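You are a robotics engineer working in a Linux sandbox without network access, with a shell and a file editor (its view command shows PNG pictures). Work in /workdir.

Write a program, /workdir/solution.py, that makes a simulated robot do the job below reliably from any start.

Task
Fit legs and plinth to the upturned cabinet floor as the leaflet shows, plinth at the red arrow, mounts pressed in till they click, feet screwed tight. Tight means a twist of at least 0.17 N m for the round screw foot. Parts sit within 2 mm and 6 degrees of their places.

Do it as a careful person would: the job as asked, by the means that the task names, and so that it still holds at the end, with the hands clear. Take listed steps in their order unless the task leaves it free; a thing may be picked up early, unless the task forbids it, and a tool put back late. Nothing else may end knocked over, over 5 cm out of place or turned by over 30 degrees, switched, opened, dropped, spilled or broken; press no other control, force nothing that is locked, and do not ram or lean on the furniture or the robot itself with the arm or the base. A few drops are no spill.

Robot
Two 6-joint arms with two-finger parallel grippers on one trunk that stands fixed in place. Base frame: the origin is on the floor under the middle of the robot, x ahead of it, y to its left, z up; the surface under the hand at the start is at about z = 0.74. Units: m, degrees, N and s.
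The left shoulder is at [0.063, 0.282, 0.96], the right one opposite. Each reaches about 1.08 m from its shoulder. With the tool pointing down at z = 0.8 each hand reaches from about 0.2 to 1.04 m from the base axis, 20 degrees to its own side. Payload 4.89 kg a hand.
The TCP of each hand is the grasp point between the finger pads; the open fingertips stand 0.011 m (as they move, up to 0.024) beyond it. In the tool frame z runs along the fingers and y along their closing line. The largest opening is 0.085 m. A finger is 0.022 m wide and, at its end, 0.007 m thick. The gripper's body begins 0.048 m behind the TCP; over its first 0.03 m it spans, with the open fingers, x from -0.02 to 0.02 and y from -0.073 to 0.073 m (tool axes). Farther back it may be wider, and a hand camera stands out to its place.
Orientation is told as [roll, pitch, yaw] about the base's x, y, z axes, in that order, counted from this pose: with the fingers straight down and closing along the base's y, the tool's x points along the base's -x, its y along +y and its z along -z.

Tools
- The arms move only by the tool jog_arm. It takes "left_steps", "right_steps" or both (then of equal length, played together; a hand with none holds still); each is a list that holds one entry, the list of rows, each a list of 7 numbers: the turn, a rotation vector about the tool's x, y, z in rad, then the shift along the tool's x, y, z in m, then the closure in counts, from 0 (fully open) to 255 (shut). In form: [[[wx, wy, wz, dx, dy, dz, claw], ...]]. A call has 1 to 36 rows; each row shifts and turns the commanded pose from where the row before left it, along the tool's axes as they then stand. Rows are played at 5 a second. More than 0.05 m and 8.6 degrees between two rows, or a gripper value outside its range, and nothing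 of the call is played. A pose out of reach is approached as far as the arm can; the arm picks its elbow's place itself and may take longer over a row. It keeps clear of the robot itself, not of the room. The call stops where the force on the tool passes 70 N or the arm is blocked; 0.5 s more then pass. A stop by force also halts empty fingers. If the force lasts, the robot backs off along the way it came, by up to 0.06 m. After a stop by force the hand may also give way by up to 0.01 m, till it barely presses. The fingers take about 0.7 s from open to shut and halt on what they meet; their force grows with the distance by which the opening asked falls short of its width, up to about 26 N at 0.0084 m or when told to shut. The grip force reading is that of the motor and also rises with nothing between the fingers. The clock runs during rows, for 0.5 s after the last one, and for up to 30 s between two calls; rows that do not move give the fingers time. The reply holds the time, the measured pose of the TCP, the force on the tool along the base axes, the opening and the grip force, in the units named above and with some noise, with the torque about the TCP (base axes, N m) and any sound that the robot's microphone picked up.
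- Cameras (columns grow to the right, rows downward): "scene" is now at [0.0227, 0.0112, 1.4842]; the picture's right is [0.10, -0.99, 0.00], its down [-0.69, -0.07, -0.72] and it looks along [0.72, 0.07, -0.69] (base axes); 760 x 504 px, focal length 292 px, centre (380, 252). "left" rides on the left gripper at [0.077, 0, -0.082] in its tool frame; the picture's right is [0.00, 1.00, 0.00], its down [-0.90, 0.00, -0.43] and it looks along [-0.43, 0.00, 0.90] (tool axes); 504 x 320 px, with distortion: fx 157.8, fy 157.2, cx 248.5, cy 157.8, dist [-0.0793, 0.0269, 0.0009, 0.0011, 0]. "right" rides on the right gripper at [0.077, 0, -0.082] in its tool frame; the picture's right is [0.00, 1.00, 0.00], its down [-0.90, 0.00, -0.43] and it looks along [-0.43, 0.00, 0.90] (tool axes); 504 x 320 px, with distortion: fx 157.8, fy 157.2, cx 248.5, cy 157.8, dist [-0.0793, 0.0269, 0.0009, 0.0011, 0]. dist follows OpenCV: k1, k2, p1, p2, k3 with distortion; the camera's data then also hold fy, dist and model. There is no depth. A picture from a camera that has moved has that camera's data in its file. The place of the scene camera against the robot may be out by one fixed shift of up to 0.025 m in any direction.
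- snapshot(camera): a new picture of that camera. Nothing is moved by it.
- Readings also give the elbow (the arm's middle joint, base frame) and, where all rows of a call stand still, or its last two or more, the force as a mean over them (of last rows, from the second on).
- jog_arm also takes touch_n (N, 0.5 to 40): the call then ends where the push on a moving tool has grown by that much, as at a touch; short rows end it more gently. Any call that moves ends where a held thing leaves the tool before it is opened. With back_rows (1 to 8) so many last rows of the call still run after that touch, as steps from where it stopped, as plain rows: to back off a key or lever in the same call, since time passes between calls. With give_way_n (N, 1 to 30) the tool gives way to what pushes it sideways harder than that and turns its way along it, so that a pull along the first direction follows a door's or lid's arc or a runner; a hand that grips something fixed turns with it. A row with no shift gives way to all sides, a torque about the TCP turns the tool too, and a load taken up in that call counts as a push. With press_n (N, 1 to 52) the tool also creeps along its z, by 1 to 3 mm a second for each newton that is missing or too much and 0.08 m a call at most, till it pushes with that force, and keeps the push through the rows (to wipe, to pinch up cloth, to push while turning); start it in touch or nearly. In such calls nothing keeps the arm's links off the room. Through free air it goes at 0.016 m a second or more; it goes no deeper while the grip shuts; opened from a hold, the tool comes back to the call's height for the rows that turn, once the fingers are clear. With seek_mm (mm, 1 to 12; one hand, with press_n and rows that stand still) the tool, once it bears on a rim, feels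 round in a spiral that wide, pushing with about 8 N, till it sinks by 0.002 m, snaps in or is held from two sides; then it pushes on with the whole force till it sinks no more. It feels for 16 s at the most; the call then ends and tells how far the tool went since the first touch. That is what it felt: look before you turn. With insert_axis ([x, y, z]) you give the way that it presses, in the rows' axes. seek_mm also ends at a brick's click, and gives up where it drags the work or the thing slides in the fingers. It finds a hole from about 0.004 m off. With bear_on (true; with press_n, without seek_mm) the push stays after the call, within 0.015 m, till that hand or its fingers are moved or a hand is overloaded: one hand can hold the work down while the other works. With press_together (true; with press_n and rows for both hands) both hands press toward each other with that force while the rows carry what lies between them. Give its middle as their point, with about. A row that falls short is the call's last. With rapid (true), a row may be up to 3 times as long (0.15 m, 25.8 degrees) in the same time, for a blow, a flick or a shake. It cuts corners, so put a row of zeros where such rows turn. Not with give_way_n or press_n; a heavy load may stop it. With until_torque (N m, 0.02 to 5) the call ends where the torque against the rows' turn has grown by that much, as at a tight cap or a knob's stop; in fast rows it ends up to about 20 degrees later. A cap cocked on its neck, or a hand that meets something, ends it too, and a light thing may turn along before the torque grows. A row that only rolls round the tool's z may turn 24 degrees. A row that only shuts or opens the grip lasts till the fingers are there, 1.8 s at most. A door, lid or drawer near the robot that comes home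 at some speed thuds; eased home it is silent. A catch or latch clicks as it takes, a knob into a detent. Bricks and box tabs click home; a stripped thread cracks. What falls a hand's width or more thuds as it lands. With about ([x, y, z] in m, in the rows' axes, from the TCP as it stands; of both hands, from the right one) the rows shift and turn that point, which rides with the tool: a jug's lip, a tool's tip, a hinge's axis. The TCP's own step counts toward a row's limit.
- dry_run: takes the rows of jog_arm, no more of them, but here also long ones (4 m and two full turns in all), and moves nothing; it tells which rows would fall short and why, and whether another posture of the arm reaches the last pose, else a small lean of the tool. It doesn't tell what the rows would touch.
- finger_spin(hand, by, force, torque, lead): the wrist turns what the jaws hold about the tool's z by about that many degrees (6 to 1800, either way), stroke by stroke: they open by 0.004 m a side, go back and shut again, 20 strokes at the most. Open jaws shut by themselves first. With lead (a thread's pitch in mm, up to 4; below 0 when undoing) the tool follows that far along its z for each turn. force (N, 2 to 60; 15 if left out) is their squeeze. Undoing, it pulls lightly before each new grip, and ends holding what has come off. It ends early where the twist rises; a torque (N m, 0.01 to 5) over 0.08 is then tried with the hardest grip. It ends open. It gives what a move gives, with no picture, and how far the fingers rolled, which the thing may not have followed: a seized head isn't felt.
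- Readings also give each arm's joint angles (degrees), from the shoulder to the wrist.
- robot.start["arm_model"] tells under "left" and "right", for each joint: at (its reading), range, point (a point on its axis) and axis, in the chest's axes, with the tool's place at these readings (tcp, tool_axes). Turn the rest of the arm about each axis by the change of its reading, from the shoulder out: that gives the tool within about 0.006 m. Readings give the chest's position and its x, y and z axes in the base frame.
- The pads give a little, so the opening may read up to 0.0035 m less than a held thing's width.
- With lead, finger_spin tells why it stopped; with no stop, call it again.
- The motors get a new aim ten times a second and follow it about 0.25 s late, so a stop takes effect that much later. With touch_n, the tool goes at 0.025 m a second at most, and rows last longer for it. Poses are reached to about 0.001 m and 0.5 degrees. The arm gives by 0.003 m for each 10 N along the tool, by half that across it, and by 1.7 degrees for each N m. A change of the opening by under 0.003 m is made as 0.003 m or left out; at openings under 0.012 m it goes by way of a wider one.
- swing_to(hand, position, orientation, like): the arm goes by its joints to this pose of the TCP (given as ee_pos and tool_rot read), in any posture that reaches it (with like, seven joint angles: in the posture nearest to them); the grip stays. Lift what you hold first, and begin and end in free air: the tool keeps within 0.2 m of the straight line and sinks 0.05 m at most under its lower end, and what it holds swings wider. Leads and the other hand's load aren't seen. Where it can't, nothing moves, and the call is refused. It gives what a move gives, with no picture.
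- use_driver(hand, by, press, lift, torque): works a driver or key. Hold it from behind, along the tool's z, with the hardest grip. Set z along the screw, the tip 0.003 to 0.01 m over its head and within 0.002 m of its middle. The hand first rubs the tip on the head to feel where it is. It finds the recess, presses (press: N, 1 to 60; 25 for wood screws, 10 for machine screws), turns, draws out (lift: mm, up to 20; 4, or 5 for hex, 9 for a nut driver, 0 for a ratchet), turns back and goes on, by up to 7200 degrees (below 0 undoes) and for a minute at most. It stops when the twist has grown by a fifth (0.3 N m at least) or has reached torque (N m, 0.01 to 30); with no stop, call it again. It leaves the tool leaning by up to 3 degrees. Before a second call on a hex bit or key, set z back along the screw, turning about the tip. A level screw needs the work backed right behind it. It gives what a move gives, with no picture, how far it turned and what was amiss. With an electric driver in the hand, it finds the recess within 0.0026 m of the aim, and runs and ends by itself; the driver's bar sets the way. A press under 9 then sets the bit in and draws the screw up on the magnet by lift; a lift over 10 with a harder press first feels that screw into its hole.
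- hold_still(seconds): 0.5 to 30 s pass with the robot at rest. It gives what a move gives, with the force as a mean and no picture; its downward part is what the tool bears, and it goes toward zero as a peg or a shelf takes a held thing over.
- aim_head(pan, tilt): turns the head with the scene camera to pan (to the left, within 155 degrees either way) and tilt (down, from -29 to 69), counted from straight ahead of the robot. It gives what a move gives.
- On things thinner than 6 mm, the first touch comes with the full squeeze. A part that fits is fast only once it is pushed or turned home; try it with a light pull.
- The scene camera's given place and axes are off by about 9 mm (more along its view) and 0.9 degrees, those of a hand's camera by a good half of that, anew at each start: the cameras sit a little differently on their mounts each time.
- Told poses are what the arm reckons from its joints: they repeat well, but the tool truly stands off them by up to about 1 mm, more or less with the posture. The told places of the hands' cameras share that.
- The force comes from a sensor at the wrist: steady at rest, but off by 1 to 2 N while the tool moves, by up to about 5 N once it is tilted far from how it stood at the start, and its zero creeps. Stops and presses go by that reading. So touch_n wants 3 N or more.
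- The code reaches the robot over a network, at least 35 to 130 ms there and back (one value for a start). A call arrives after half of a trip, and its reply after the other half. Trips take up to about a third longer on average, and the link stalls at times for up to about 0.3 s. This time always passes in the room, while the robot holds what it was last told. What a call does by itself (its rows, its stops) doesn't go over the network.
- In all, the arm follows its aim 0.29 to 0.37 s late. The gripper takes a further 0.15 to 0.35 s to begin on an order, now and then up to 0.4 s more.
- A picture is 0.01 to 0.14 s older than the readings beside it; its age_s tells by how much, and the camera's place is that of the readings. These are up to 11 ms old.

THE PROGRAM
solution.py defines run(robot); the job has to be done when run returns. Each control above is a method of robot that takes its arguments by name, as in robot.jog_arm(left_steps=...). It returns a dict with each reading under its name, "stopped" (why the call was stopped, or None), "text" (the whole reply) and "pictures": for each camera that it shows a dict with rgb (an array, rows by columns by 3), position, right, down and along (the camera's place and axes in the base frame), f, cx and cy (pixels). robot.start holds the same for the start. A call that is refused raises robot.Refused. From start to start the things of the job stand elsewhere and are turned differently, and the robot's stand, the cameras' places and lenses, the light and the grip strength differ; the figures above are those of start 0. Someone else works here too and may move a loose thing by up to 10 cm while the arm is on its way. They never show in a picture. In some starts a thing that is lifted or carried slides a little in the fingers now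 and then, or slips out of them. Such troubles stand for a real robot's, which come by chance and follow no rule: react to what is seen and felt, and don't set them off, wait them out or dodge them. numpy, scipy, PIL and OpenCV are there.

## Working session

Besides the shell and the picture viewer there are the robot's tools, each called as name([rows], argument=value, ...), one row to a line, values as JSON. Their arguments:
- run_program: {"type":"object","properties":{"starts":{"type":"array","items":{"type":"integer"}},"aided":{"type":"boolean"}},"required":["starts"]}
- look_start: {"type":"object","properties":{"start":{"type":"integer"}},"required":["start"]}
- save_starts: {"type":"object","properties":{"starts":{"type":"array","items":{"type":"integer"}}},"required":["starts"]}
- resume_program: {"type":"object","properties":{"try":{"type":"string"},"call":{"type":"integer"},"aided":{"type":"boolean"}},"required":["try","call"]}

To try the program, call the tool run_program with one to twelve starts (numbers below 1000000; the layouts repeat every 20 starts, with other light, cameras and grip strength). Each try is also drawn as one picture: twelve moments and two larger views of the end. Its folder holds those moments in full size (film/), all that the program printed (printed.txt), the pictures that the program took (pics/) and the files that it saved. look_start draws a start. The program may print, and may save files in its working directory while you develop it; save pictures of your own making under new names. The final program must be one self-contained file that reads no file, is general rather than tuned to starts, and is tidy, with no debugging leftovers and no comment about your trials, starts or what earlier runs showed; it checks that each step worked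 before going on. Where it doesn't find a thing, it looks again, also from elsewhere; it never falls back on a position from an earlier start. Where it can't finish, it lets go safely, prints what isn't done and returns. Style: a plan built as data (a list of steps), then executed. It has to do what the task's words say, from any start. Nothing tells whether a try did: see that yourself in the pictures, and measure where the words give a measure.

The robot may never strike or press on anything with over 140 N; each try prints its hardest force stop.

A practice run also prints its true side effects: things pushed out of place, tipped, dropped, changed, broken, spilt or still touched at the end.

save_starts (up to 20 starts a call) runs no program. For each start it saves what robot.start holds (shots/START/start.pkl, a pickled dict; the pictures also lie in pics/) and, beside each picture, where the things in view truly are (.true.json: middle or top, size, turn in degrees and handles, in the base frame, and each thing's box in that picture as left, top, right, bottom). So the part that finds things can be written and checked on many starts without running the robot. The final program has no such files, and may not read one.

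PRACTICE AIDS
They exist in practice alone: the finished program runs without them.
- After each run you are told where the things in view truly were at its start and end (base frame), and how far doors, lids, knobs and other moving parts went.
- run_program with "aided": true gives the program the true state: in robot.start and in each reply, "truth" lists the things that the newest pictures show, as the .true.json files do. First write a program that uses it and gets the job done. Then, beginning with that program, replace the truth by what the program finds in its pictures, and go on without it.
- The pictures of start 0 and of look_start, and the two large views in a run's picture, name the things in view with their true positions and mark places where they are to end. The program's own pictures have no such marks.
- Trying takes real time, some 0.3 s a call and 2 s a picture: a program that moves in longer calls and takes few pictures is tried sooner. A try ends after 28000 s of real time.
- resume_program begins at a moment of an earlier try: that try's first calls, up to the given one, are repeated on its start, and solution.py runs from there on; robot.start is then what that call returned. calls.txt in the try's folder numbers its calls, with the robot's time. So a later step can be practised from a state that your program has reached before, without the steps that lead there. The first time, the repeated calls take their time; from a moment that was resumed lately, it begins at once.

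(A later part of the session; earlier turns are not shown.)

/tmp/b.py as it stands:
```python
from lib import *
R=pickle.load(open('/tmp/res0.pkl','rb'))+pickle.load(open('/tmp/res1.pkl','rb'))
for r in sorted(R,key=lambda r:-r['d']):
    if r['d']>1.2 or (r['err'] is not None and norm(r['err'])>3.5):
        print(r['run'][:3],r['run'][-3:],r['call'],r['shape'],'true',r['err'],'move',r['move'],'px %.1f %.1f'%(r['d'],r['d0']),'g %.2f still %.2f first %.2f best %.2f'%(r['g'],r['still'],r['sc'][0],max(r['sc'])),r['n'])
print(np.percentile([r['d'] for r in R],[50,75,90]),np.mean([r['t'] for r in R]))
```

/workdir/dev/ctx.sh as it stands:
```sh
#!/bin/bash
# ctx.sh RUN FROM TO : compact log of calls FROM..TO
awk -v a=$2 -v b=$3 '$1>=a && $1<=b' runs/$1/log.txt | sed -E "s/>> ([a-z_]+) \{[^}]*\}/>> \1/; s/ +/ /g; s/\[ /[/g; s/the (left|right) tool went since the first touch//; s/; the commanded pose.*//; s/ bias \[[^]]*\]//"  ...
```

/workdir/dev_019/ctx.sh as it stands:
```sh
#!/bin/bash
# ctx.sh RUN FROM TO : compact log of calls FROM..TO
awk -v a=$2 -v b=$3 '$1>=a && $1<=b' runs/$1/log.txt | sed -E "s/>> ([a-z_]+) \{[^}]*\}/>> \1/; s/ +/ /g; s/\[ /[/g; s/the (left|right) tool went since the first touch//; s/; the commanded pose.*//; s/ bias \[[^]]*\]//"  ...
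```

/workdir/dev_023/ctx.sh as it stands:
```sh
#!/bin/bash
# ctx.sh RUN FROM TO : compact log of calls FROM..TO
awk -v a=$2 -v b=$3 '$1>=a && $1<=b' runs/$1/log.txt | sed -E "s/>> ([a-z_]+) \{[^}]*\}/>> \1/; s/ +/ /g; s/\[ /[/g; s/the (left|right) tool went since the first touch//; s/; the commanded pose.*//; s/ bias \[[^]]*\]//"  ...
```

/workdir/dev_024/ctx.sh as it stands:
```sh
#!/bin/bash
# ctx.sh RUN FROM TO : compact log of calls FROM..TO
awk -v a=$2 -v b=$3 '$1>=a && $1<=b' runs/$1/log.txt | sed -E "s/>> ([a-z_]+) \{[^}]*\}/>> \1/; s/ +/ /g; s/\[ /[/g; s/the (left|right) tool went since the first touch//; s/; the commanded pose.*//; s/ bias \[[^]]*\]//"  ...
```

```bash
cd /workdir; dev/py /tmp/b.py | cut -c1-190; for r in runs/024_*; do echo $r $(tail -1 $r/log.txt); grep '!!' $r/log.txt | cut -c1-110; done
```

```text
019 136 1096 foot true [ 8.4 -1.2  2.5] move [ 9.8 -1.3  2.8] px 13.3 1.2 g 0.47 still 0.02 first 0.03 best 0.41 64
023 146 690 leg true [-0.1  0.6 -2.2] move [-4.2  0.4 -0.6] px 8.4 1.9 g 0.65 still 0.04 first 0.20 best 0.48 69
019 130 1310 plinth true [1.1 0.1 6.2] move [0.6 0.2 6.4] px 8.3 2.0 g 0.73 still 0.35 first 0.40 best 0.72 79
023 152 2188 vent true [-0.3  0.3  0.8] move [-4.4 -0.9 -3.5] px 8.2 0.4 g 0.44 still 0.20 first 0.21 best 0.27 259
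024 219 1784 vent true None move [ 2.9 -0.3  4.8] px 8.1 5.0 g 0.46 still 0.17 first 0.36 best 0.40 257
019 135 1160 vent true [-0.2 -1.5  0.8] move [ 0.2 -0.2 11.6] px 7.4 2.0 g 0.41 still 0.20 first 0.27 best 0.34 292
024 204 1216 vent true None move [-0.8 -0.5  9.5] px 7.2 6.5 g 0.47 still 0.19 first 0.28 best 0.34 274
019 137 414 mount true [3.8 0.8 8.1] move [ 1.5 -0.2  8.8] px 6.4 2.5 g 0.46 still 0.09 first 0.29 best 0.50 175
023 152 2126 vent true [3.7 0.1 2.6] move [ 3.8 -1.4  2.4] px 6.3 1.4 g 0.46 still 0.09 first 0.22 best 0.45 170
019 137 894 mount true [4.3 0.5 4.1] move [ 2.  -0.3  5.6] px 6.2 1.6 g 0.37 still 0.07 first 0.16 best 0.37 159
019 137 548 mount true [-0.2 -0.9 -2. ] move [-5.1 -2.   0.3] px 5.7 3.8 g 0.52 still 0.09 first 0.33 best 0.44 160
023 147 308 leg true [1.4 0.7 5.5] move [1.3 0.4 5.2] px 5.6 1.1 g 0.59 still 0.18 first 0.23 best 0.52 124
024 219 240 mount true None move [ 4.  -0.3  2.8] px 5.5 0.9 g 0.52 still 0.10 first 0.14 best 0.50 163
019 135 1109 vent true [ 2.2 -1.1  3.9] move [1.3 0.1 4.3] px 5.0 4.6 g 0.45 still 0.22 first 0.48 best 0.48 288
019 137 807 mount true [-0.7 -0.7 -2.4] move [-4.  -1.4  0.4] px 4.8 0.8 g 0.60 still 0.10 first 0.15 best 0.40 168
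019 134 1031 foot true [-0.4 -0.9 -1.3] move [-4.7 -0.6  1.2] px 4.8 2.3 g 0.50 still 0.07 first 0.16 best 0.36 65
019 135 937 foot true [-0.  -1.2 -0.6] move [-4.6 -1.   1.5] px 4.8 1.0 g 0.47 still 0.12 first 0.16 best 0.42 65
023 147 1545 plinth true [0.4 0.1 0.4] move [-1.1  1.6  0.6] px 4.7 4.7 g 0.69 still 0.12 first 0.68 best 0.68 85
023 157 1502 vent true [0.7 0.8 1.3] move [2.6 0.8 1.2] px 4.7 1.9 g 0.50 still 0.13 first 0.38 best 0.48 226
019 133 1477 vent true [-0.   1.1  4.4] move [1.1 1.  3.4] px 4.7 3.6 g 0.45 still 0.22 first 0.26 best 0.40 290
024 204 802 foot true None move [ 3.3 -1.6  0.3] px 4.5 2.6 g 0.57 still 0.12 first 0.38 best 0.46 63
024 203 1028 foot true None move [-0.8 -2.   6.2] px 4.5 0.4 g 0.61 still 0.13 first 0.16 best 0.44 69
019 135 718 foot true [-0.4 -1.1 -0.3] move [-4.3 -1.1  1.7] px 4.4 2.0 g 0.51 still 0.14 first 0.25 best 0.44 66
023 142 1307 foot true [ 0.   1.1 -3.6] move [-4.8  1.6  1.8] px 4.4 2.6 g 0.57 still 0.15 first 0.30 best 0.34 67
019 138 116 mount true [-0.2  0.1 -1.9] move [-5.7 -1.2  2.4] px 4.4 3.2 g 0.49 still 0.18 first 0.48 best 0.50 159
023 146 312 mount true [-0.3 -1.3 -1.5] move [ 0.2 -2.9 -0.5] px 4.3 4.3 g 0.46 still 0.35 first 0.70 best 0.70 165
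024 207 705 foot true None move [-4.9 -0.8  2.2] px 4.2 1.9 g 0.52 still 0.12 first 0.34 best 0.36 65
023 146 1345 foot true [ 0.4  0.6 -2.5] move [-0.8  2.2 -1.2] px 4.0 4.0 g 0.58 still 0.20 first 0.55 best 0.55 67
019 137 236 mount true [ 0.4 -0.9  3.7] move [ 0.5 -0.5  4.1] px 4.0 1.3 g 0.40 still 0.08 first 0.11 best 0.40 161
019 138 1103 foot true None move [-3.8 -0.2  0.2] px 4.0 2.7 g 0.65 still 0.13 first 0.34 best 0.59 73
019 134 1297 plinth true [ 0.3 -0.7  0.7] move [0.6 1.5 1.4] px 3.9 3.7 g 0.79 still 0.11 first 0.75 best 0.75 115
019 135 207 mount true [ 2.5 -1.1  5.5] move [ 0.4 -0.1  6.3] px 3.8 2.2 g 0.55 still 0.12 first 0.27 best 0.59 168
023 159 488 mount true [-0.1  8.9  4.1] move [0.1 0.8 7.2] px 3.7 1.5 g 0.11 still 0.14 first 0.17 best 0.18 208
023 152 1030 foot true [ 0.3 -0.2 -1.4] move [-4.3  0.5  1.3] px 3.5 2.4 g 0.46 still 0.05 first 0.45 best 0.48 65
019 136 533 leg true [-0.3 -0.1  1.2] move [ 0.9 -1.6 -0.3] px 3.4 3.4 g 0.64 still 0.17 first 0.54 best 0.54 72
019 133 841 foot true [ 0.1  0.4 -1.1] move [ 0.2  2.2 -0.3] px 3.4 3.4 g 0.56 still 0.32 first 0.60 best 0.60 63
019 133 1549 vent true [0.3 0.5 1.2] move [ 2.6  0.8 -0.7] px 3.4 1.8 g 0.45 still 0.20 first 0.37 best 0.40 291
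024 205 1149 vent true None move [-1.1  1.2 -1.4] px 3.3 3.3 g 0.44 still 0.07 first 0.47 best 0.47 272
019 130 654 catch true [-0.1 -0.   0. ] move [-2.9  1.2  0.9] px 3.1 3.1 g 0.56 still 0.09 first 0.56 best 0.56 219
024 201 758 foot true None move [-0.9 -2.2  1.4] px 3.1 3.1 g 0.54 still 0.20 first 0.55 best 0.55 64
023 157 1048 foot true [-0.  -1.9  1.1] move [-1.2 -2.2  1.7] px 3.0 3.0 g 0.59 still 0.21 first 0.56 best 0.56 63
024 203 1379 foot true None move [-1.1 -1.9  0.2] px 3.0 3.0 g 0.61 still 0.21 first 0.56 best 0.56 63
023 152 877 catch true [ 1.4 -0.6 -2.8] move [-1.7 -0.7 -1.8] px 2.9 2.9 g 0.45 still 0.13 first 0.47 best 0.47 217
023 147 1187 foot true [-0.2 -0.1 -1.1] move [-1.8 -0.2 -0.6] px 2.9 2.9 g 0.55 still 0.05 first 0.56 best 0.56 66
024 201 966 foot true None move [-0.3 -2.1  0.9] px 2.9 2.9 g 0.44 still 0.17 first 0.41 best 0.41 65
024 206 208 mount true None move [1.  0.9 1.8] px 2.9 0.7 g 0.48 still 0.27 first 0.29 best 0.56 156
019 138 859 foot true [ 0.9 -0.2 -1.1] move [-2.1 -1.1  0.1] px 2.8 2.8 g 0.42 still 0.12 first 0.56 best 0.56 66
019 130 1458 vent true [0.7 0.3 1.6] move [-0.5 -1.5  1.3] px 2.8 4.9 g 0.39 still 0.12 first 0.30 best 0.47 282
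024 200 1273 vent true None move [-1.7  1.4  1.2] px 2.8 2.8 g 0.48 still 0.15 first 0.47 best 0.47 270
024 204 324 mount true None move [-0.2  1.9 -1.1] px 2.8 2.8 g 0.57 still 0.13 first 0.21 best 0.21 162
024 205 634 foot true None move [ 0.7  1.8 -0.1] px 2.7 2.7 g 0.49 still 0.20 first 0.42 best 0.42 64
019 138 566 catch true [-2.5 -0.8  0.2] move [-0.3 -2.   0.5] px 2.7 2.7 g 0.64 still 0.37 first 0.70 best 0.70 211
024 206 908 foot true None move [-1.5 -1.5  0.7] px 2.7 2.7 g 0.53 still 0.16 first 0.55 best 0.55 64
024 204 1016 foot true None move [ 0.8 -1.5  1. ] px 2.7 2.7 g 0.59 still 0.25 first 0.46 best 0.46 64
019 134 1420 vent true [ 0.4 -1.6  1.6] move [-1.6  0.7 -0.1] px 2.7 2.7 g 0.43 still 0.12 first 0.39 best 0.39 286
024 208 308 leg true None move [ 0.2 -2.1  1. ] px 2.6 2.6 g 0.53 still 0.17 first 0.43 best 0.43 122
023 142 163 mount true [ 0.4  0.5 -3.2] move [ 0.6  2.  -1.4] px 2.6 2.6 g 0.49 still 0.29 first 0.56 best 0.56 159
024 203 1423 foot true None move [-2.1 -1.5  5. ] px 2.6 2.0 g 0.57 still 0.16 first 0.36 best 0.50 63
024 219 295 mount true None move [-1.6 -1.3  0.1] px 2.6 2.6 g 0.52 still 0.11 first 0.39 best 0.39 166
019 130 416 leg true [-0.6  1.   6.2] move [-3.1  0.3  5.8] px 2.5 1.2 g 0.21 still 0.21 first 0.28 best 0.43 93
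023 146 1619 vent true [-0.7  1.1 -1.6] move [ 0.3  1.3 -0.3] px 2.5 2.5 g 0.47 still 0.14 first 0.39 best 0.39 270
024 208 684 foot true None move [-1.9 -1.   0. ] px 2.5 2.5 g 0.51 still 0.10 first 0.47 best 0.47 68
024 206 698 foot true None move [-1.1 -1.6  0.8] px 2.5 2.5 g 0.52 still 0.20 first 0.42 best 0.42 64
024 200 167 mount true None move [-0.3 -1.8  1.2] px 2.5 2.5 g 0.44 still 0.37 first 0.62 best 0.62 156
024 205 784 foot true None move [ 0.9  1.5 -0.9] px 2.3 2.3 g 0.40 still 0.14 first 0.34 best 0.34 69
024 203 852 catch true None move [0.3 1.2 1.6] px 2.3 2.1 g 0.67 still 0.06 first 0.40 best 0.42 212
024 202 910 foot true None move [ 1.5 -0.7  0.5] px 2.3 2.3 g 0.46 still 0.13 first 0.32 best 0.32 65
024 200 750 foot true None move [ 0.8 -1.2  1.3] px 2.3 2.3 g 0.47 still 0.15 first 0.36 best 0.36 63
024 219 378 mount true None move [-1.1 -1.4  0.2] px 2.3 2.3 g 0.57 still 0.20 first 0.40 best 0.40 172
023 157 740 catch true [-0.8  1.1  1.6] move [-0.   1.4  1.8] px 2.3 1.5 g 0.61 still 0.10 first 0.38 best 0.41 217
023 142 752 catch true [-0.6 -0.9  0.3] move [-1.8 -1.4  1.1] px 2.2 2.2 g 0.44 still 0.15 first 0.56 best 0.56 228
024 207 807 foot true None move [-1.6 -0.6 -0.1] px 2.2 2.2 g 0.47 still 0.10 first 0.48 best 0.48 65
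024 206 398 leg true None move [ 2.   0.4 -0.1] px 2.2 1.8 g 0.48 still 0.27 first 0.47 best 0.48 124
024 203 1853 foot true None move [-1.2 -1.5  1.5] px 2.1 2.1 g 0.58 still 0.37 first 0.65 best 0.65 77
024 203 1994 foot true None move [-2.2  0.3  4.5] px 2.1 0.6 g 0.46 still 0.31 first 0.38 best 0.50 61
023 146 535 leg true [ 0.4  0.5 -2.1] move [-0.3 -1.  -1.6] px 2.1 2.1 g 0.55 still 0.11 first 0.54 best 0.54 130
019 138 1309 vent true [ 0.  -1.2 -1. ] move [-1.2  1.   0.4] px 2.1 2.1 g 0.48 still 0.13 first 0.41 best 0.41 270
019 131 756 foot true [-0.6 -0.3 -2.1] move [ 0.1  1.5 -0.5] px 2.1 2.1 g 0.56 still 0.27 first 0.56 best 0.56 63
023 149 1262 vent true [-0.3 -1.8 -0.3] move [-0.7 -0.7 -0.7] px 2.1 2.1 g 0.48 still 0.22 first 0.48 best 0.48 272
024 203 379 mount true None move [-0.4 -0.6  3.7] px 2.1 0.8 g 0.51 still 0.37 first 0.50 best 0.53 245
024 208 1445 vent true None move [-2.6  0.5  1.5] px 2.0 2.4 g 0.48 still 0.23 first 0.47 best 0.48 278
019 136 887 foot true [-0.3 -1.2  0.7] move [-0.3  0.8  1.9] px 2.0 2.0 g 0.39 still 0.14 first 0.42 best 0.43 65
024 200 115 mount true None move [ 0.2 -1.6 -0. ] px 2.0 2.0 g 0.44 still 0.42 first 0.56 best 0.56 159
019 131 1128 plinth true [ 0.5 -0.2 -0. ] move [0.1 0.7 0.4] px 2.0 2.0 g 0.76 still 0.33 first 0.70 best 0.70 79
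019 131 972 foot true [-0.1  0.2 -1.7] move [-0.1  1.5 -0.3] px 2.0 2.0 g 0.52 still 0.19 first 0.40 best 0.40 65
023 157 337 mount true [-0.4 -0.2  1.5] move [0.6 0.9 1.4] px 2.0 2.0 g 0.50 still 0.21 first 0.56 best 0.56 156
019 136 1306 plinth true [ 0.1 -0.4  0.3] move [ 0.9 -0.2 -0.2] px 2.0 2.0 g 0.58 still 0.35 first 0.50 best 0.50 82
019 133 155 mount true [1.3 0.7 2.2] move [ 1.2 -0.4  0.9] px 2.0 2.0 g 0.49 still 0.50 first 0.59 best 0.59 163
019 131 411 leg true [ 0.4  0.2 -1. ] move [-1.4 -0.9 -0.3] px 2.0 2.0 g 0.42 still 0.17 first 0.36 best 0.36 125
019 134 534 leg true [ 0.3 -0.3  0.2] move [0.9 0.3 1.1] px 2.0 1.0 g 0.37 still 0.26 first 0.34 best 0.37 124
019 133 414 leg true [-0.1  1.2 -0.8] move [-0.7 -0.5 -1.4] px 1.9 1.9 g 0.54 still 0.24 first 0.54 best 0.54 129
019 137 679 mount true [ 0.3  0.2 -0.4] move [-1.  -0.6 -0.4] px 1.9 1.9 g 0.30 still 0.18 first 0.38 best 0.38 159
019 134 1132 foot true [ 0.2  0.1 -0.2] move [-2.3 -0.7  0.9] px 1.9 1.9 g 0.42 still 0.26 first 0.54 best 0.54 78
024 201 297 mount true None move [-1.3  1.5  2. ] px 1.9 1.9 g 0.52 still 0.25 first 0.64 best 0.64 172
024 202 170 mount true None move [ 0.8 -1.1  0.4] px 1.9 1.9 g 0.41 still 0.27 first 0.53 best 0.53 161
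023 142 1680 vent true [ 0.  -2.  -1.3] move [ 0.4 -1.1 -1.1] px 1.9 1.9 g 0.43 still 0.15 first 0.45 best 0.45 290
023 152 717 leg true [-0.3  0.3 -0.2] move [-1.6  0.4  0.4] px 1.9 1.9 g 0.48 still 0.23 first 0.51 best 0.51 132
024 219 1256 foot true None move [-1.9  0.9  3.7] px 1.9 1.0 g 0.43 still 0.39 first 0.39 best 0.44 81
019 133 358 leg true [-0.2  0.4 -0.6] move [-0.4 -0.4 -1.5] px 1.9 1.9 g 0.56 still 0.24 first 0.53 best 0.53 123
019 138 1214 plinth true [ 0.5 -0.2 -0.5] move [ 0.7  0.3 -0.7] px 1.9 1.9 g 0.63 still 0.47 first 0.75 best 0.75 81
019 135 310 leg true [-0.   0.1  0.9] move [0.9 0.5 1.2] px 1.8 1.8 g 0.36 still 0.22 first 0.43 best 0.43 124
024 202 746 catch true None move [ 0.5 -1.2  0.5] px 1.8 1.8 g 0.46 still 0.11 first 0.47 best 0.47 205
023 152 225 mount true [ 0.8  0.3 -0.5] move [-1.  -0.5 -1.1] px 1.8 1.8 g 0.41 still 0.18 first 0.60 best 0.60 176
023 152 328 mount true [0.3 0.3 1. ] move [-1.7 -0.2  0.7] px 1.7 1.7 g 0.42 still 0.25 first 0.51 best 0.51 167
019 131 265 mount true [-0.5  0.2 -0.9] move [ 0.7  1.2 -0.5] px 1.7 1.7 g 0.49 still 0.30 first 0.61 best 0.61 161
024 203 1897 foot true None move [-1.4 -1.1  1.2] px 1.7 1.7 g 0.62 still 0.33 first 0.65 best 0.65 76
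024 208 1015 foot true None move [-1.4  1.   2.2] px 1.7 1.7 g 0.62 still 0.09 first 0.26 best 0.26 73
023 149 653 foot true [ 0.4 -0.3 -0.7] move [-0.7 -1.  -0.1] px 1.6 1.6 g 0.50 still 0.19 first 0.41 best 0.41 67
019 135 554 catch true [-1.4 -0.1  1. ] move [-0.7  1.3  2. ] px 1.6 1.6 g 0.62 still 0.30 first 0.63 best 0.63 229
023 142 543 leg true [ 0.1  0.3 -2.6] move [-0.6 -0.9 -0.9] px 1.6 1.6 g 0.53 still 0.19 first 0.48 best 0.48 125
024 202 1216 foot true None move [-0.4 -1.   0.7] px 1.6 1.6 g 0.58 still 0.23 first 0.42 best 0.42 78
023 142 823 foot true [ 0.1 -0.5 -1.7] move [-0.3 -1.1 -0.2] px 1.6 1.6 g 0.52 still 0.26 first 0.45 best 0.45 66
019 130 1087 foot true [-0.7 -0.5  1.2] move [-0.2  0.8 -0.5] px 1.6 1.6 g 0.37 still 0.12 first 0.30 best 0.30 85
023 157 1415 plinth true [-0.6  0.4  0.9] move [-0.1 -0.3  0.9] px 1.6 1.6 g 0.60 still 0.48 first 0.68 best 0.68 86
023 146 740 catch true [-0.6  1.1 -1.7] move [ 0.  -0.8 -1.3] px 1.6 1.6 g 0.70 still 0.24 first 0.64 best 0.64 216
023 157 1258 foot true [ 0.4 -0.6  0.4] move [ 0.9 -0.3  0.5] px 1.6 1.6 g 0.48 still 0.14 first 0.49 best 0.49 64
024 201 165 mount true None move [-0.2  0.5  2.2] px 1.5 1.5 g 0.49 still 0.29 first 0.53 best 0.54 159
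024 206 299 leg true None move [ 0.1 -0.   1.8] px 1.5 1.5 g 0.45 still 0.34 first 0.44 best 0.44 123
019 130 935 foot true [ 0.1 -0.2  2.6] move [-0.9 -0.5  2.3] px 1.5 1.5 g 0.56 still 0.19 first 0.50 best 0.51 70
024 200 590 catch true None move [-2.   1.1  1.3] px 1.5 1.5 g 0.67 still 0.24 first 0.62 best 0.62 211
024 202 695 catch true None move [-0.1 -0.4  1.9] px 1.5 1.5 g 0.60 still 0.37 first 0.67 best 0.67 219
019 137 727 mount true [1.  0.5 0.7] move [-0.1 -0.9  1.2] px 1.5 1.5 g 0.57 still 0.25 first 0.42 best 0.42 157
024 208 536 leg true None move [-1.9  0.5  0.9] px 1.5 1.5 g 0.43 still 0.24 first 0.51 best 0.51 128
023 142 216 mount true [ 0.4 -2.3 -0.9] move [-0.7 -0.8 -0.3] px 1.5 1.5 g 0.54 still 0.26 first 0.61 best 0.61 161
024 205 994 foot true None move [-1.  -0.2 -0.5] px 1.5 1.5 g 0.56 still 0.22 first 0.49 best 0.49 84
023 146 927 foot true [-0.3  1.  -3.5] move [-0.5  0.8 -0.3] px 1.5 1.5 g 0.52 still 0.11 first 0.18 best 0.18 70
024 201 1148 vent true None move [-0.6 -0.5  1.8] px 1.5 1.3 g 0.44 still 0.19 first 0.40 best 0.40 256
024 204 645 catch true None move [0.2 0.5 1.3] px 1.5 1.5 g 0.68 still 0.23 first 0.58 best 0.58 220
023 157 1154 foot true None move [ 0.4 -0.4  0.9] px 1.4 1.4 g 0.50 still 0.18 first 0.65 best 0.65 64
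023 146 878 catch true [-1.1 -0.6  0.1] move [-0.5 -0.5 -1.1] px 1.4 1.4 g 0.45 still 0.24 first 0.46 best 0.46 229
023 142 497 leg true [ 0.2  0.3 -2.7] move [-0.6 -0.7 -0.7] px 1.4 1.4 g 0.42 still 0.21 first 0.50 best 0.50 124
023 159 356 mount true [-0.  -0.7 -0.3] move [ 1.2 -0.1  0.3] px 1.4 1.4 g 0.56 still 0.25 first 0.63 best 0.63 199
023 142 109 mount true [-0.1 -1.7 -1. ] move [ 0.  -0.8 -0.8] px 1.4 1.4 g 0.50 still 0.31 first 0.52 best 0.52 161
023 142 1407 foot true [-0.7 -1.1 -0.7] move [-1.1 -0.7  0.3] px 1.4 1.4 g 0.68 still 0.31 first 0.63 best 0.63 83
023 152 1614 foot true [-0.1  0.7 -0.6] move [-1.6  0.3  0.9] px 1.4 1.4 g 0.38 still 0.19 first 0.51 best 0.51 77
023 148 1372 foot true [-0.2 -0.7 -0.5] move [-0.9 -0.8 -0.2] px 1.4 1.4 g 0.54 still 0.26 first 0.56 best 0.56 73
023 157 385 leg true [0.4 0.1 2.3] move [-0.9  0.8  2.7] px 1.4 1.3 g 0.43 still 0.21 first 0.44 best 0.44 124
023 142 593 leg true [-0.3 -1.1 -0.3] move [-0.1 -1.  -0.1] px 1.3 1.3 g 0.58 still 0.29 first 0.55 best 0.55 122
024 203 918 foot true None move [ 0.5 -0.6  0.5] px 1.3 1.3 g 0.56 still 0.25 first 0.46 best 0.46 67
019 134 213 mount true [-0.2 -0.7 -0.9] move [ 1.1  0.1 -0.1] px 1.3 1.3 g 0.52 still 0.43 first 0.59 best 0.59 161
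023 142 296 mount true [-0.2 -0.1 -1. ] move [-0.4  1.   0.3] px 1.3 1.3 g 0.50 still 0.35 first 0.48 best 0.48 169
023 149 297 mount true [ 0.6 -1.7 -0.3] move [-1.1 -0.4 -0.2] px 1.3 1.3 g 0.48 still 0.27 first 0.56 best 0.56 165
019 131 859 foot true None move [-0.9 -0.7  0.1] px 1.3 1.3 g 0.54 still 0.27 first 0.49 best 0.49 67
019 135 1045 plinth true [ 0.3 -0.4  0.1] move [ 0.2 -0.5 -0.4] px 1.3 1.3 g 0.54 still 0.26 first 0.59 best 0.59 81
019 138 369 leg true [-0.2 -1.3 -0.5] move [0.7 0.3 0.6] px 1.3 1.3 g 0.46 still 0.28 first 0.49 best 0.49 119
024 202 1423 vent true None move [ 0.4 -0.7 -0. ] px 1.3 1.3 g 0.49 still 0.26 first 0.44 best 0.44 285
019 130 1363 plinth true [-0.4  0.4  0.7] move [-0.2 -0.1  0.8] px 1.3 1.3 g 0.74 still 0.63 first 0.77 best 0.77 92
024 208 792 foot true None move [ 0.6 -0.7  0.3] px 1.3 1.3 g 0.50 still 0.22 first 0.44 best 0.44 66
019 133 693 catch true [ 0.   1.1 -0.1] move [-0.1 -0.3 -1.4] px 1.3 1.3 g 0.72 still 0.36 first 0.70 best 0.70 222
019 137 849 mount true [0.1 0.3 0.7] move [ 0.3 -0.9 -0.2] px 1.3 1.3 g 0.36 still 0.25 first 0.41 best 0.41 156
024 219 1361 foot true None move [-0.3 -0.6  0.2] px 1.3 1.3 g 0.61 still 0.37 first 0.47 best 0.47 76
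019 133 745 foot true None move [ 0.  -0.9 -0.1] px 1.3 1.3 g 0.45 still 0.26 first 0.39 best 0.39 64
024 208 265 mount true None move [-0.   0.7  1.5] px 1.3 1.3 g 0.53 still 0.38 first 0.58 best 0.58 158
024 206 549 catch true None move [-0.2  0.6  1.4] px 1.3 1.3 g 0.67 still 0.28 first 0.67 best 0.67 217
019 131 166 mount true [ 0.2 -0.1 -1. ] move [-0.5 -0.4 -0.5] px 1.3 1.3 g 0.47 still 0.33 first 0.58 best 0.58 159
024 203 1557 foot true None move [-0.  -0.9  0.2] px 1.3 1.3 g 0.68 still 0.44 first 0.59 best 0.59 86
024 206 254 mount true None move [0.3 0.3 1.3] px 1.3 1.2 g 0.50 still 0.46 first 0.57 best 0.58 159
019 138 325 leg true [-0.4 -0.9 -0.4] move [0.3 0.6 0.9] px 1.3 1.3 g 0.47 still 0.24 first 0.49 best 0.49 122
019 133 311 mount true [-0.2  0.8 -0.5] move [ 0.2 -0.4 -1.8] px 1.3 1.3 g 0.59 still 0.44 first 0.63 best 0.63 183
024 219 804 leg true None move [-0.3  1.  -0. ] px 1.3 1.3 g 0.35 still 0.33 first 0.46 best 0.46 99
023 149 155 mount true [ 0.1 -0.4 -1.8] move [-0.1 -0.6 -1.2] px 1.2 1.2 g 0.55 still 0.38 first 0.69 best 0.69 161
019 134 437 leg true [-0.1 -0.6 -0.2] move [1.  0.3 0.1] px 1.2 1.2 g 0.34 still 0.28 first 0.48 best 0.48 123
023 146 366 mount true [ 0.1  1.  -2.1] move [-0.  -0.5 -1.1] px 1.2 1.2 g 0.49 still 0.36 first 0.67 best 0.67 161
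023 148 917 catch true [-1.4  0.3 -1.2] move [-0.2 -0.8 -0.5] px 1.2 1.2 g 0.72 still 0.37 first 0.68 best 0.68 218
019 130 464 leg true [ 0.7 -0.5  2.2] move [-2.2  0.5  2. ] px 1.2 1.2 g 0.24 still 0.22 first 0.41 best 0.41 130
024 203 108 mount true None move [-0.7  0.6  1.7] px 1.2 1.2 g 0.53 still 0.44 first 0.65 best 0.65 161
[1.1 1.8 3. ] 0.11030977622529217
runs/024_start200 1346 2347.1 END wall 3588
1162 2076.9      !! insert the arm did not get to its place
runs/024_start201 1248 2179.6 END wall 3175
runs/024_start202 1472 2486.5 END wall 3599
 438  718.2        !! gauge the leg slipped out of the fingers
 625 1010.2        !! push the catch slipped out of the fingers
1117 1888.8        !! travel the foot slipped out of the fingers
runs/024_start203 3454 5929.4 END wall 8286
 188  322.0          !! travel the mount slipped out of the fingers
 309  527.2          !! travel the mount slipped out of the fingers
 552  938.8        !! push the leg slipped out of the fingers
 599 1004.3        !! take the fingers did not get round the part
 648 1071.5        !! take the fingers did not get round the part
1038 1764.3      !! insert the foot does not go in
1107 1899.8          !! take the fingers did not get round the part
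1204 2096.7      !! carry the foot has to be taken another way
1385 2367.4      !! insert the foot does not go in
1429 2448.0      !! insert the foot does not go in
1466 2515.2        !! travel the foot slipped out of the fingers
1814 3145.7      !! insert the foot does not go in
1859 3227.9      !! insert the foot does not go in
1903 3307.8      !! insert the foot does not go in
2176 3830.4        !! take the fingers did not get round the part
2226 3920.8        !! take the fingers did not get round the part
2365 4139.7        !! take the fingers did not get round the part
2415 4225.6        !! take the fingers did not get round the part
2551 4430.3        !! take the fingers did not get round the part
2603 4515.4        !! take the fingers did not get round the part
2724 4720.2        !! take the fingers did not get round the part
2853 4920.4        !! take the fingers did not get round the part
2987 5146.2        !! take the fingers did not get round the part
3037 5229.4        !! take the fingers did not get round the part
3165 5438.3        !! take the fingers did not get round the part
3285 5642.0        !! take the fingers did not get round the part
3410 5848.7        !! take the fingers did not get round the part
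3453 5924.6      !! fetch the foot is no longer where it was
runs/024_start204 1350 2251.7 END wall 3280
 252  407.8      !! fetch the mount is caught in something
runs/024_start205 1225 2041.0 END wall 3033
 715 1167.5        !! take the fingers did not get round the part
runs/024_start206 1146 2023.8 END wall 3008
runs/024_start207 1217 2091.1 END wall 3057
runs/024_start208 1542 2629.8 END wall 3943
 430  740.5      !! fetch the leg is no longer where it was
1025 1804.7        !! travel no free way for the arm
1046 1831.5        !! travel no free way for the arm
1067 1858.8        !! travel no free way for the arm
1088 1884.8        !! travel no free way for the arm
1109 1911.1        !! travel no free way for the arm
1130 1938.0        !! travel no free way for the arm
runs/024_start219 1909 3339.7 END wall 4686
 169  287.3      !! carry the mount has to be taken another way
 428  733.4        !! travel the leg slipped out of the fingers
 634 1076.9      !! carry the leg has to be taken another way
 702 1179.3        !! travel the leg slipped out of the fingers
 855 1439.8      !! carry the leg has to be taken another way
 923 1560.2      !! carry the leg has to be taken another way
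```

```bash
cd /workdir; dev/ctx.sh 024_start203 1005 1045 230; echo; dev/ctx.sh 024_start208 985 1050 200 | head -30; echo; dev/ctx.sh 024_start200 1140 1166 230; grep -n -i 'force' runs/024_start201/log.txt | grep -v 'touch' | head -5 | cut -c1-400
```

```text
1008 1676.7 took [0.1 -0. -0.5] [0.2 -0.2 0.2] F [-3.3 0.6 3.3] T [-0.16 -0.47 0.02] gap 50.4 want 50.8
1010 1680.4 load foot 1.50
1024 1703.7 gauge 0.59 [0.2 0.9 5.5] [1. -2.2 4.7] gap 50.0 z 914 
1028 1715.6 seat 0.37 floor [-0.4 0.4 0. ] 0.1 host [-0. 0.1 0. ] -0.9 tool left [796.1 69.9 942.2] [1.3 2.1 155. ] 
1033 1724.4 push [-0. -0. -25.5] 8 short 16.5 F [-4.4 0. 2.1] T [-0.04 -0.45 0.02] gap 50.0 [-0.3 0.9 19.1] [0.2 0.2 -0.1]
1034 1741.8 >> jog_arm [': [0.0053, 0.001, 0.0006]', 'heard: pop']
1035 1743.6 push [-0. -0. -18.4] 10 short 19.1 F [-5.6 -1.4 3.1] T [-0.14 -0.43 0.02] gap 50.0 [-6.2 2.7 20.1] [0.4 -0.1 -1.2]
1036 1760.8 >> jog_arm [': [0.0024, 0.0046, 0.0004]']
1037 1762.7 push [-0. -0. -18.7] 10 short 18.6 F [-4.9 -0.8 2.6] T [-0.18 -0.43 0.02] gap 50.4 [-9.9 -0.4 19.6] [1.6 -0.9 -1. ]
1038 1764.3 push [0. 0. 18.4] 14 short 0.0 F [-3.2 0.3 -0.8] T [-0.05 -0.48 -0.01] gap 50.4 [-10.1 -0.7 36.8] [1.4 -0.7 -1.1]
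1038 1764.3 !! insert the foot does not go in
1038 1764.3 RECOVER

 987 1739.8 take, last match 0.50 
 993 1748.7 took [-0.3 0.4 0.2] [0. -0. -0.2] F [-0.6 0.5 1.1] T [-0.05 -0.07 0.05] gap 50.8 want 50.8
 995 1752.3 load foot 0.40
1011 1777.2 gauge 0.57 [-0.7 0.9 -1.3] [-2.8 2.4 3.4] gap 50.8 z 914 
1015 1787.5 seat 0.60 floor [-0.3 0. 0. ] 0.2 host [-0.4 0.1 0. ] 1.1 tool left [882.5 60.3 935.9] [-3.4 -9.1 82.3] 
1020 1797.3 push [-0. -0. -25.9] 8 short 10.6 F [0.1 -0.2 1.1] T [-0.08 0.05 0.03] gap 50.8 [-0.2 0.6 12.7] [-0.1 -0.1 -0. ]
1020 1797.3 inserted
1024 1802.9 confirm 0.43 1 [-0.3 0.8 13.4] [2.5 0.4 0.3] 
1024 1802.9 SCREW
1025 1804.7 !! travel no free way for the arm
1025 1804.7 RECOVER
1043 1827.8 follow True 5 0.91 [0.2 -0.4 0. ] [0. 0. 0.1]
1043 1827.8 FIT foot 1 setbacks 1
1045 1829.4 confirm 0.42 1 [-0.1 -0.1 12.4] [1.5 0. -0.2] 
1045 1829.4 SCREW
1046 1831.5 !! travel no free way for the arm
1046 1831.5 RECOVER

1144 2050.9 inspect 0.52 [927.3 -241.2 748.9] [0.1 -0. -90.9] moved 0.5 
1144 2050.9 grasp [0. 0. 52.4] [0. 0. 0.] tool [927.2 -241.2 801.3] [0.1 -0. -90.9] gap 27
1148 2056.1 take, last match 0.85 
1154 2063.4 took [0.4 -0.2 0.2] [-0.4 -0.3 0.1] F [0. -0.9 1.9] T [0.14 -0.04 0.04] gap 15.9 want 16.0
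1156 2066.9 load plinth 3.40
1160 2073.6 seat 0.73 floor [-3.6 -4.3 0. ] -1.1 host [-0.2 -0. 0. ] -0.0 tool right [804.8 -43.4 882.6] [0.1 -0.3 -5.3] 
1162 2076.9 !! insert the arm did not get to its place
1162 2076.9 RECOVER
1165 2081.0 push [0. 0. 30.] 15 short 0.0 F [-1.3 -0.7 -1.7] T [0.09 -0.22 -0.01] gap 15.9 [1.5 0.3 68.3] [-0.1 0. -0. ]
```

```bash
cd /workdir; cat dev/m5_bench.py
```

```text
# ------------------------------------------------------------------- bench

SAFE_Z = TABLE_Z + 0.115
STANDOFF = 0.055
SIGHT = np.array([-0.14, 0, 0.99])
DETOURS = [(0, 0), (0.03, 0.006), (0.06, 0.015), (0.1, 0.03), (0.14, 0.05), (0.12, 0.15), (0.24, 0.2)]


class Bench:
    """What is known to stand on the bench, and the ways that the arms can take among it."""

    def __init__(self, arms, floor):
        self.arms, self.floor = arms, Part(FLOOR, floor)
        self.boards = [Part(LEAFLET, shift(floor[0, 3] + 0.17, floor[1, 3], TABLE_Z))]
        self.loose, self.fitted, self.misses = [], [], []

    def things(self, but=None):
        return [p for p in (self.floor, *self.boards, *self.loose, *self.fitted) if p is not but]

    def other(self, arm):
        return next(a for a in self.arms if a is not arm)

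    def move_floor(self, pose):
        move = pose @ inv(self.floor.pose)
        for part in (self.floor, *self.fitted):
            part.pose = move @ part.pose

    def clearance(self, middles, radii, obstacles):
        """For each row of balls, its least gap to the table and the obstacles; 0.03 stands for plenty."""
        radii = np.broadcast_to(radii, middles.shape[:2])
        gaps = np.minimum(middles[..., 2] - TABLE_Z, 0.72 - abs(middles[..., 1] - self.floor.pose[1, 3])) - radii
        for obstacle in obstacles:
            low, high = obstacle.bounds
            near = np.maximum(low - middles, middles - high).max(2) - radii < 0.03
            if near.any():
                gaps[near] = np.minimum(gaps[near], obstacle.distance(middles[near]) - radii[near])
        return np.minimum(gaps.min(1), 0.03)

    def effort(self, arm, tools, gaps, rise=0.0, but=None):
        """What it costs to work at each of these tool poses, coming in along the fingers or down from rise above.

        Leaning and scant room cost; a pose that cannot be had costs infinity.
        """
        lean = np.degrees(np.arccos(np.clip(-tools[:, 2, 2], -1, 1)))
        gaps, room = np.broadcast_to(gaps, len(tools)), np.where(lean < 66, 0.03, -1)
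        stations = [tools, backed(tools, STANDOFF / 3), backed(tools, STANDOFF)]
        stations += [lifted(tools, rise / 2), lifted(tools, rise)] if rise else []
        for station in stations:
            live = np.flatnonzero(room > -MM)
            if len(live):
                q, reached = arm.inverse(station[live])
                room[live[~reached]], live = -1, live[reached]
            if len(live):
                room[live] = np.minimum(room[live], self.clearance(*arm.balls(q[reached], gaps[live]), self.things(but)))
        scant = (np.maximum(4 - room / MM, 0) / 2.2) ** 2 + 0.015 * np.maximum(9 - room / MM, 0)
        return np.where(room > -MM, (lean / 30) ** 2 + scant, np.inf)

    def sidestep(self, part):
        """The shift that brings a loose part out from under what is fitted, so that it can be lifted; mostly none."""
        def room(shifts, obstacles):
            points = (apply(part.pose, part.shape.points)[:, None] + shifts).reshape(-1, 3)
            return min([2 * MM] + [p.distance(points).min() for p in obstacles])

        def way(step):
            return np.vstack([np.linspace(step / 3, step, 3), np.linspace(step, step + UP * 0.04, 7)])

        none = np.zeros(3)
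        if room(way(none), self.fitted) > room(none, self.fitted) - 2 * MM:
            return none
        steps = [turn("z", yaw)[:3, :3] @ (length, 0, rise) for length in (0.015, 0.03) for rise in (0.003, 0.012)
                 for yaw in range(0, 360, 30)]
        return max([none, *steps], key=lambda s: room(way(s), self.fitted) + 0.3 * room(way(s), self.things(part)) - 0.02 * norm(s))

    def route(self, arm, goal):
        """Tool poses, a row apart, that lead to the goal clear of everything, and the arm's lowest point at each.

        Where it can, the way crosses the bench above SAFE_Z.
        """
        def via(tool, up, inward):
            return shift(*(UP * up + unit((arm.points[0] - tool[:3, 3]) * (1, 1, 0)) * inward)) @ tool

        obstacles, stride, fallback = [*self.things(), self.other(arm).body()], 0.03 if arm.part else 0.045, None
        for first, second in sorted(itertools.product(DETOURS, DETOURS), key=lambda d: np.sum(d)):
            corners, reached = arm.inverse(np.array([arm.aim, via(arm.aim, *first), via(goal, *second), goal]))
            if not (reached[3] and (reached[1] or not any(first)) and reached[2]):
                continue
            fine = np.vstack([np.linspace(a, b, 60) for a, b in zip(corners, corners[1:])])
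            tools = arm.forward(fine)[0]
            steps = np.array([apart(a, b) for a, b in zip(tools, tools[1:])])
            rows = np.r_[0, np.cumsum((steps / (stride, 7.5)).max(1) + 1e-9)]
            marks = np.linspace(0, rows[-1], 3 * int(rows[-1] + 1) + 1)
            q = np.column_stack([np.interp(marks, rows, angles) for angles in fine.T])
            tools, (middles, radii) = arm.forward(q)[0], arm.balls(q, arm.gap, True)
            room, low = self.clearance(middles, radii, obstacles), (middles[..., 2] - radii).min(1)
            away = np.array([tools[:, :3, 3] - tools[k, :3, 3] for k in (0, -1)])
            needed = np.minimum((room[[0, -1], None] - 2 * MM + 0.05 * norm(away, axis=2)).min(0), 0.016)
            if (room >= needed).all():
                way = list(tools[3::3]), low[3::3]
                if (low[norm(away[..., :2], axis=2).min(0) > 0.03] > SAFE_Z).all():
                    return way
                fallback = way if fallback is None or (low < SAFE_Z).sum() < 3 * (fallback[1] < SAFE_Z).sum() else fallback
        return fallback

    def travel(self, arm, goal, tolerance=3 * MM):
        """Takes the tool to a pose; the last of the way down among the parts is felt out."""
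        found = self.route(arm, goal)
        if not found:
            raise Trouble("no free way for the arm")
        poses, low = found
        high = max((k + 1 for k, z in enumerate(low) if z > SAFE_Z - 0.02), default=0)
        for leg, options in ((poses[:high], {}), (poses[high:], {"touch_n": 9})):
            if leg:
                if stopped := arm.play(leg, **options):
                    raise Trouble(f"the arm did not get through: {stopped}")
                arm.trim(leg[-1], tolerance)

    def park(self, arm):
        """Takes an arm out of the way; one that holds a part stays over the bench."""
        x, y = self.floor.pose[:2, 3]
        home = (shift(min(x, 0.8), y + 0.4 * arm.sign, 0.97) if arm.part else shift(0.45, y + 0.48 * arm.sign, 1.05)) @ DOWN
        if apart(arm.aim, home)[0] > 0.02:
            self.travel(arm, home)

    def engage(self, arm):
        """Makes room for an arm."""
        self.park(self.other(arm))

    def look_at(self, arm, point, yaw, pitch, distance):
        """A list with the view of a point from about that side, empty if the hand cannot get there."""
        for lean, more in itertools.product(range(0, 45, 5), (0, 0.04)):
            tool = turn("y", -lean) @ turn("z", yaw * arm.sign) @ turn("y", pitch) @ DOWN
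            tool = placed(tool, point - tool[:3, :3] @ (CAMERA + SIGHT * (distance + more)))
            q, reached = arm.inverse(np.array([tool, shift(0.01) @ tool]))
            if (reached.all() and tool[2, 3] > SAFE_Z + 0.015
                    and self.clearance(*arm.balls(q[:1], arm.gap), self.things())[0] > 0.02 and self.route(arm, tool)):
                self.travel(arm, tool, 10 * MM)
                return [arm.look()]
        return []
```

```bash
cd /workdir; sed -n '/^def strokes/,/^def passing/p;/^def place_options/,/^def passing/p' dev/m6_grasps.py | awk '!s[$0]++' | head -90; dev/ctx.sh 024_start208 1130 1175 160 | head -12; grep -h -i -E 'stopp|70' runs/024_start201/calls.txt | head -3 | cut -c1-300; grep '>>' runs/024_start201/log.txt | grep -v -E "snap|: \[" | cut -c1-330 | head
```

```text
def strokes(arm, tools, costs):
    """For tool poses in steps of 10 degrees round a foot (first axis): how far the hand can screw on from each."""
    q = arm.inverse(tools.reshape(-1, 4, 4))[0].reshape(*costs.shape, 6)
    free = np.isfinite(costs) & np.roll(np.isfinite(costs), 1, 0) & (np.abs(q - np.roll(q, 1, 0)).max(-1) < 0.5)
    return 10 * np.array([np.roll(free[::-1], k + 1, 0).argmin(0) for k in range(len(free))])

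def place_options(bench, arm, part, seat, rise, grasps, widths):
    """For each grasp, the best way to bring a part down on its seat by it; a foot wants room for long strokes."""
    tools = np.array(part.shape.alike(seat))[:, None] @ grasps
    gaps = np.broadcast_to(np.minimum(widths + SPARE, OPEN), tools.shape[:2])
    costs = bench.effort(arm, tools.reshape(-1, 4, 4), gaps.ravel(), rise, part).reshape(gaps.shape)
    if part.shape is FOOT:
        lengths = strokes(arm, tools, costs)
        costs = np.where(lengths >= 40, costs + 150 / (lengths + 1), np.inf)
    return best_of(costs + np.abs(tools[..., 0, 0] + 1) * 0.03, tools, gaps)
def hands_room(first, second):
    """The gap between two hands, each given as (tool pose, width held), as either opens and draws back."""
    def hand(tool, width, moving):
        wide = hand_balls(round(min(width + SPARE, OPEN), 3))
        balls = np.vstack([wide - (0, 0, back, 0) for back in (0, 0.015, 0.035)]) if moving else hand_balls(round(width, 3))
        return Balls(apply(tool, balls[:, :3]), balls[:, 3])
    pairs = ((hand(*first, True), hand(*second, False)), (hand(*second, True), hand(*first, False)))
    return min((still.distance(moving.middles) - moving.radii).min() for moving, still in pairs)
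def meeting(bench, shape, giver, given, taker, taken):
    """A pose in which one hand can take a part from the other, or None; the holds are (tool pose, width)."""
    a, b = given[0][:3, 2], taken[0][:3, 2]
    across = unit(a - b)
    down = unit(np.cross(np.cross(across, a + b + 0.01 * given[0][:3, 0]), across))
    level = np.eye(4)
    level[:3, :3] = np.cross(across, down) * giver.sign, -across * giver.sign, -down
    turns = [turn("z", yaw) @ turn("x", roll) @ turn("y", spin) @ level
             for yaw, roll, spin in itertools.product((-25, 0, 25), (-20, 0, 20), range(-180, 180, 20))]
    x, y = bench.floor.pose[:2, 3]
    spots = [shift(x + dx, y / 2, SAFE_Z + dz) for dx, dz in itertools.product((-0.07, 0), (0.03, 0.07, 0.12))]
    poses = (np.array(spots)[:, None] @ turns).reshape(-1, 4, 4)
    costs = 12 * poses[:, 2, 3]
    for arm, (tool, _) in ((giver, given), (taker, taken)):
        costs += (poses @ tool)[:, 2, 2] + sum(np.where(arm.inverse(backed(poses @ tool, back))[1], 0, np.inf)
                                               for back in (-0.01, STANDOFF + 0.01))
    for k in np.argsort(costs)[:min(np.isfinite(costs).sum(), 25)]:
        bodies = [arm.balls(arm.inverse(np.array([backed(poses[k] @ tool, back) for back in (0, STANDOFF)]))[0], width)
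                  for arm, (tool, width) in ((giver, given), (taker, taken))]
        wrists = [Balls(middles[0, -11:], radii[-11:]) for middles, radii in bodies]
        checks = (*bodies[0], wrists[1:]), (*bodies[1], wrists[:1]), (apply(poses[k], shape.corners)[None], 0, wrists)
        if all(bench.clearance(middles, radii, bench.things() + near).min() > 0.02 for middles, radii, near in checks):
            return poses[k]
    return None
def passing(bench, shape, giver, holds, hold_costs, taker, take_costs):
1130 1938.0 !! travel no free way for the arm
1130 1938.0 RECOVER
1148 1961.1 follow True 5 0.90 [-0.1 0. 0. ] [0. 0. 0.]
1148 1961.1 FIT foot 1 setbacks 6
1150 1962.7 confirm 0.51 1 [0.3 0.2 12.7] [1.5 -0.6 0.1] 
1150 1962.7 SCREW
1154 1967.5 follow True 1 0.80 [-0.1 0.2 0. ] [0. 0. -0.1]
1154 1967.5 take, last match 0.80 
1160 1976.3 took [-0.5 0. -0.8] [0.3 -0.2 0.1] F [1.5 0.1 1.4] T [-0.08 0.18 0.04] gap 50.8 want 50.8
56 70.8 s jog_arm
70 84.5 s snapshot
169 270.0 s jog_arm
 305  514.4    >> jog_arm {} ['stops so far: 1, the hardest at 70 N']
 306  517.5      >> jog_arm {'touch_n': 12} ['stops so far: 1, the hardest at 70 N']
 307  521.0      >> jog_arm {} ['stops so far: 1, the hardest at 70 N']
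 308  524.8          >> jog_arm {} ['stops so far: 1, the hardest at 70 N']
 309  525.9        >> hold_still {'seconds': 0.5} ['stops so far: 1, the hardest at 70 N']
 311  529.4          >> jog_arm {} ['stops so far: 1, the hardest at 70 N']
 312  530.5        >> hold_still {'seconds': 0.5} ['stops so far: 1, the hardest at 70 N']
 314  534.6        >> jog_arm {} ['stops so far: 1, the hardest at 70 N']
 315  535.7      >> hold_still {'seconds': 0.5} ['stops so far: 1, the hardest at 70 N']
 317  537.6      >> jog_arm {} ['stops so far: 1, the hardest at 70 N']
```

```bash
cd /workdir; grep -v 'stops so far' runs/024_start201/log.txt | awk '$1>=283 && $1<=325' | cut -c1-200; sed -n 296,308p runs/024_start201/calls.txt; awk '$1>=300 && $1<=305' runs/024_start201/log.txt | cut -c1-260
```

```text
 293  489.7      gauge 0.55 [ 0.6 -0.5 -0.1] [-0.4 -0.5 -1. ] bias [ 0.8  0.3 -0.9] gap 41.6 z 914 
 297  496.5    seat 0.66 floor [-0.  -0.3  0. ] 0.1 host [-0. -0.  0.] 0.0 tool left [796.9 -21.6 851.1] [ 0.   0.5 57.6] 
 302  505.1      push [ -0.   -0.  -24.7] 8 short 19.4 F [ 1.1 -0.7  1.2] T [-0.1   0.1  -0.01] gap 41.6 [-0.9 -0.7 10.7] [-0.1  0.3 -0. ]
 303  509.1      >> jog_arm {'press_n': 9, 'seek_mm': 5, 'insert_axis': [-0.012217000835247169, 0.010471002603441523, 0.9998705431179928]} ['the left tool went since the first touch: [-0.0001, -0.0005
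 304  512.6      push [ -0.   -0.  -33.4] 38 short 29.2 F [-2.5  0.9  3.1] T [-0.01  0.11  0.02] gap 41.6 [-1.3 -0.4 -1.4] [ 0.3 -0.2  0.3]
 304  512.6    inserted
 306  517.5  FIT leg 4 setbacks 0
 306  517.5      choose left [724.3 301.3 768.8] [-0.3 -0.2 -4.5] 0.57 (-98, 92, 27.3)
 313  530.5      inspect 0.43 [724.3 302.3 768.7] [ 0.4  0.1 -5.5] moved 0.7 
 313  530.5      grasp [ 0.   0.  49.9] [  0.   0. -90.] tool [724.3 301.9 818.6] [ 0.4  0.1 -5.5] gap 39
 317  537.6      take, last match 0.54 
 323  545.6      took [ 0.6 -0.2  0.2] [-0.3  0.2  0. ] F [0.9 0.3 1.2] T [-0.01  0.13  0.02] gap 28.1 want 27.8
 325  549.2    load leg -0.40
296 496.5 s hold_still
297 496.6 s snapshot
298 500.4 s jog_arm
299 501.3 s jog_arm
300 502.2 s jog_arm
301 503.2 s jog_arm
302 505.1 s jog_arm
303 509.1 s jog_arm
304 512.6 s jog_arm
305 514.4 s jog_arm
306 517.5 s jog_arm
307 521.0 s jog_arm
308 524.8 s jog_arm
 302  505.1      push [ -0.   -0.  -24.7] 8 short 19.4 F [ 1.1 -0.7  1.2] T [-0.1   0.1  -0.01] gap 41.6 [-0.9 -0.7 10.7] [-0.1  0.3 -0. ]
 303  509.1      >> jog_arm {'press_n': 9, 'seek_mm': 5, 'insert_axis': [-0.012217000835247169, 0.010471002603441523, 0.9998705431179928]} ['the left tool went since the first touch: [-0.0001, -0.0005, -0.0079]', 'stopped in row 2 (left hand): it sank and bear
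 304  512.6        >> jog_arm {'touch_n': 38} ['heard: snap', 'stops so far: 1, the hardest at 70 N', 'stopped in row 15 (left hand): the force on the tool passed its limit at 70 N (the readings are from after the stop); the commanded pose is now the measured 
 304  512.6      push [ -0.   -0.  -33.4] 38 short 29.2 F [-2.5  0.9  3.1] T [-0.01  0.11  0.02] gap 41.6 [-1.3 -0.4 -1.4] [ 0.3 -0.2  0.3]
 304  512.6    inserted
 305  514.4    >> jog_arm {} ['stops so far: 1, the hardest at 70 N']
```

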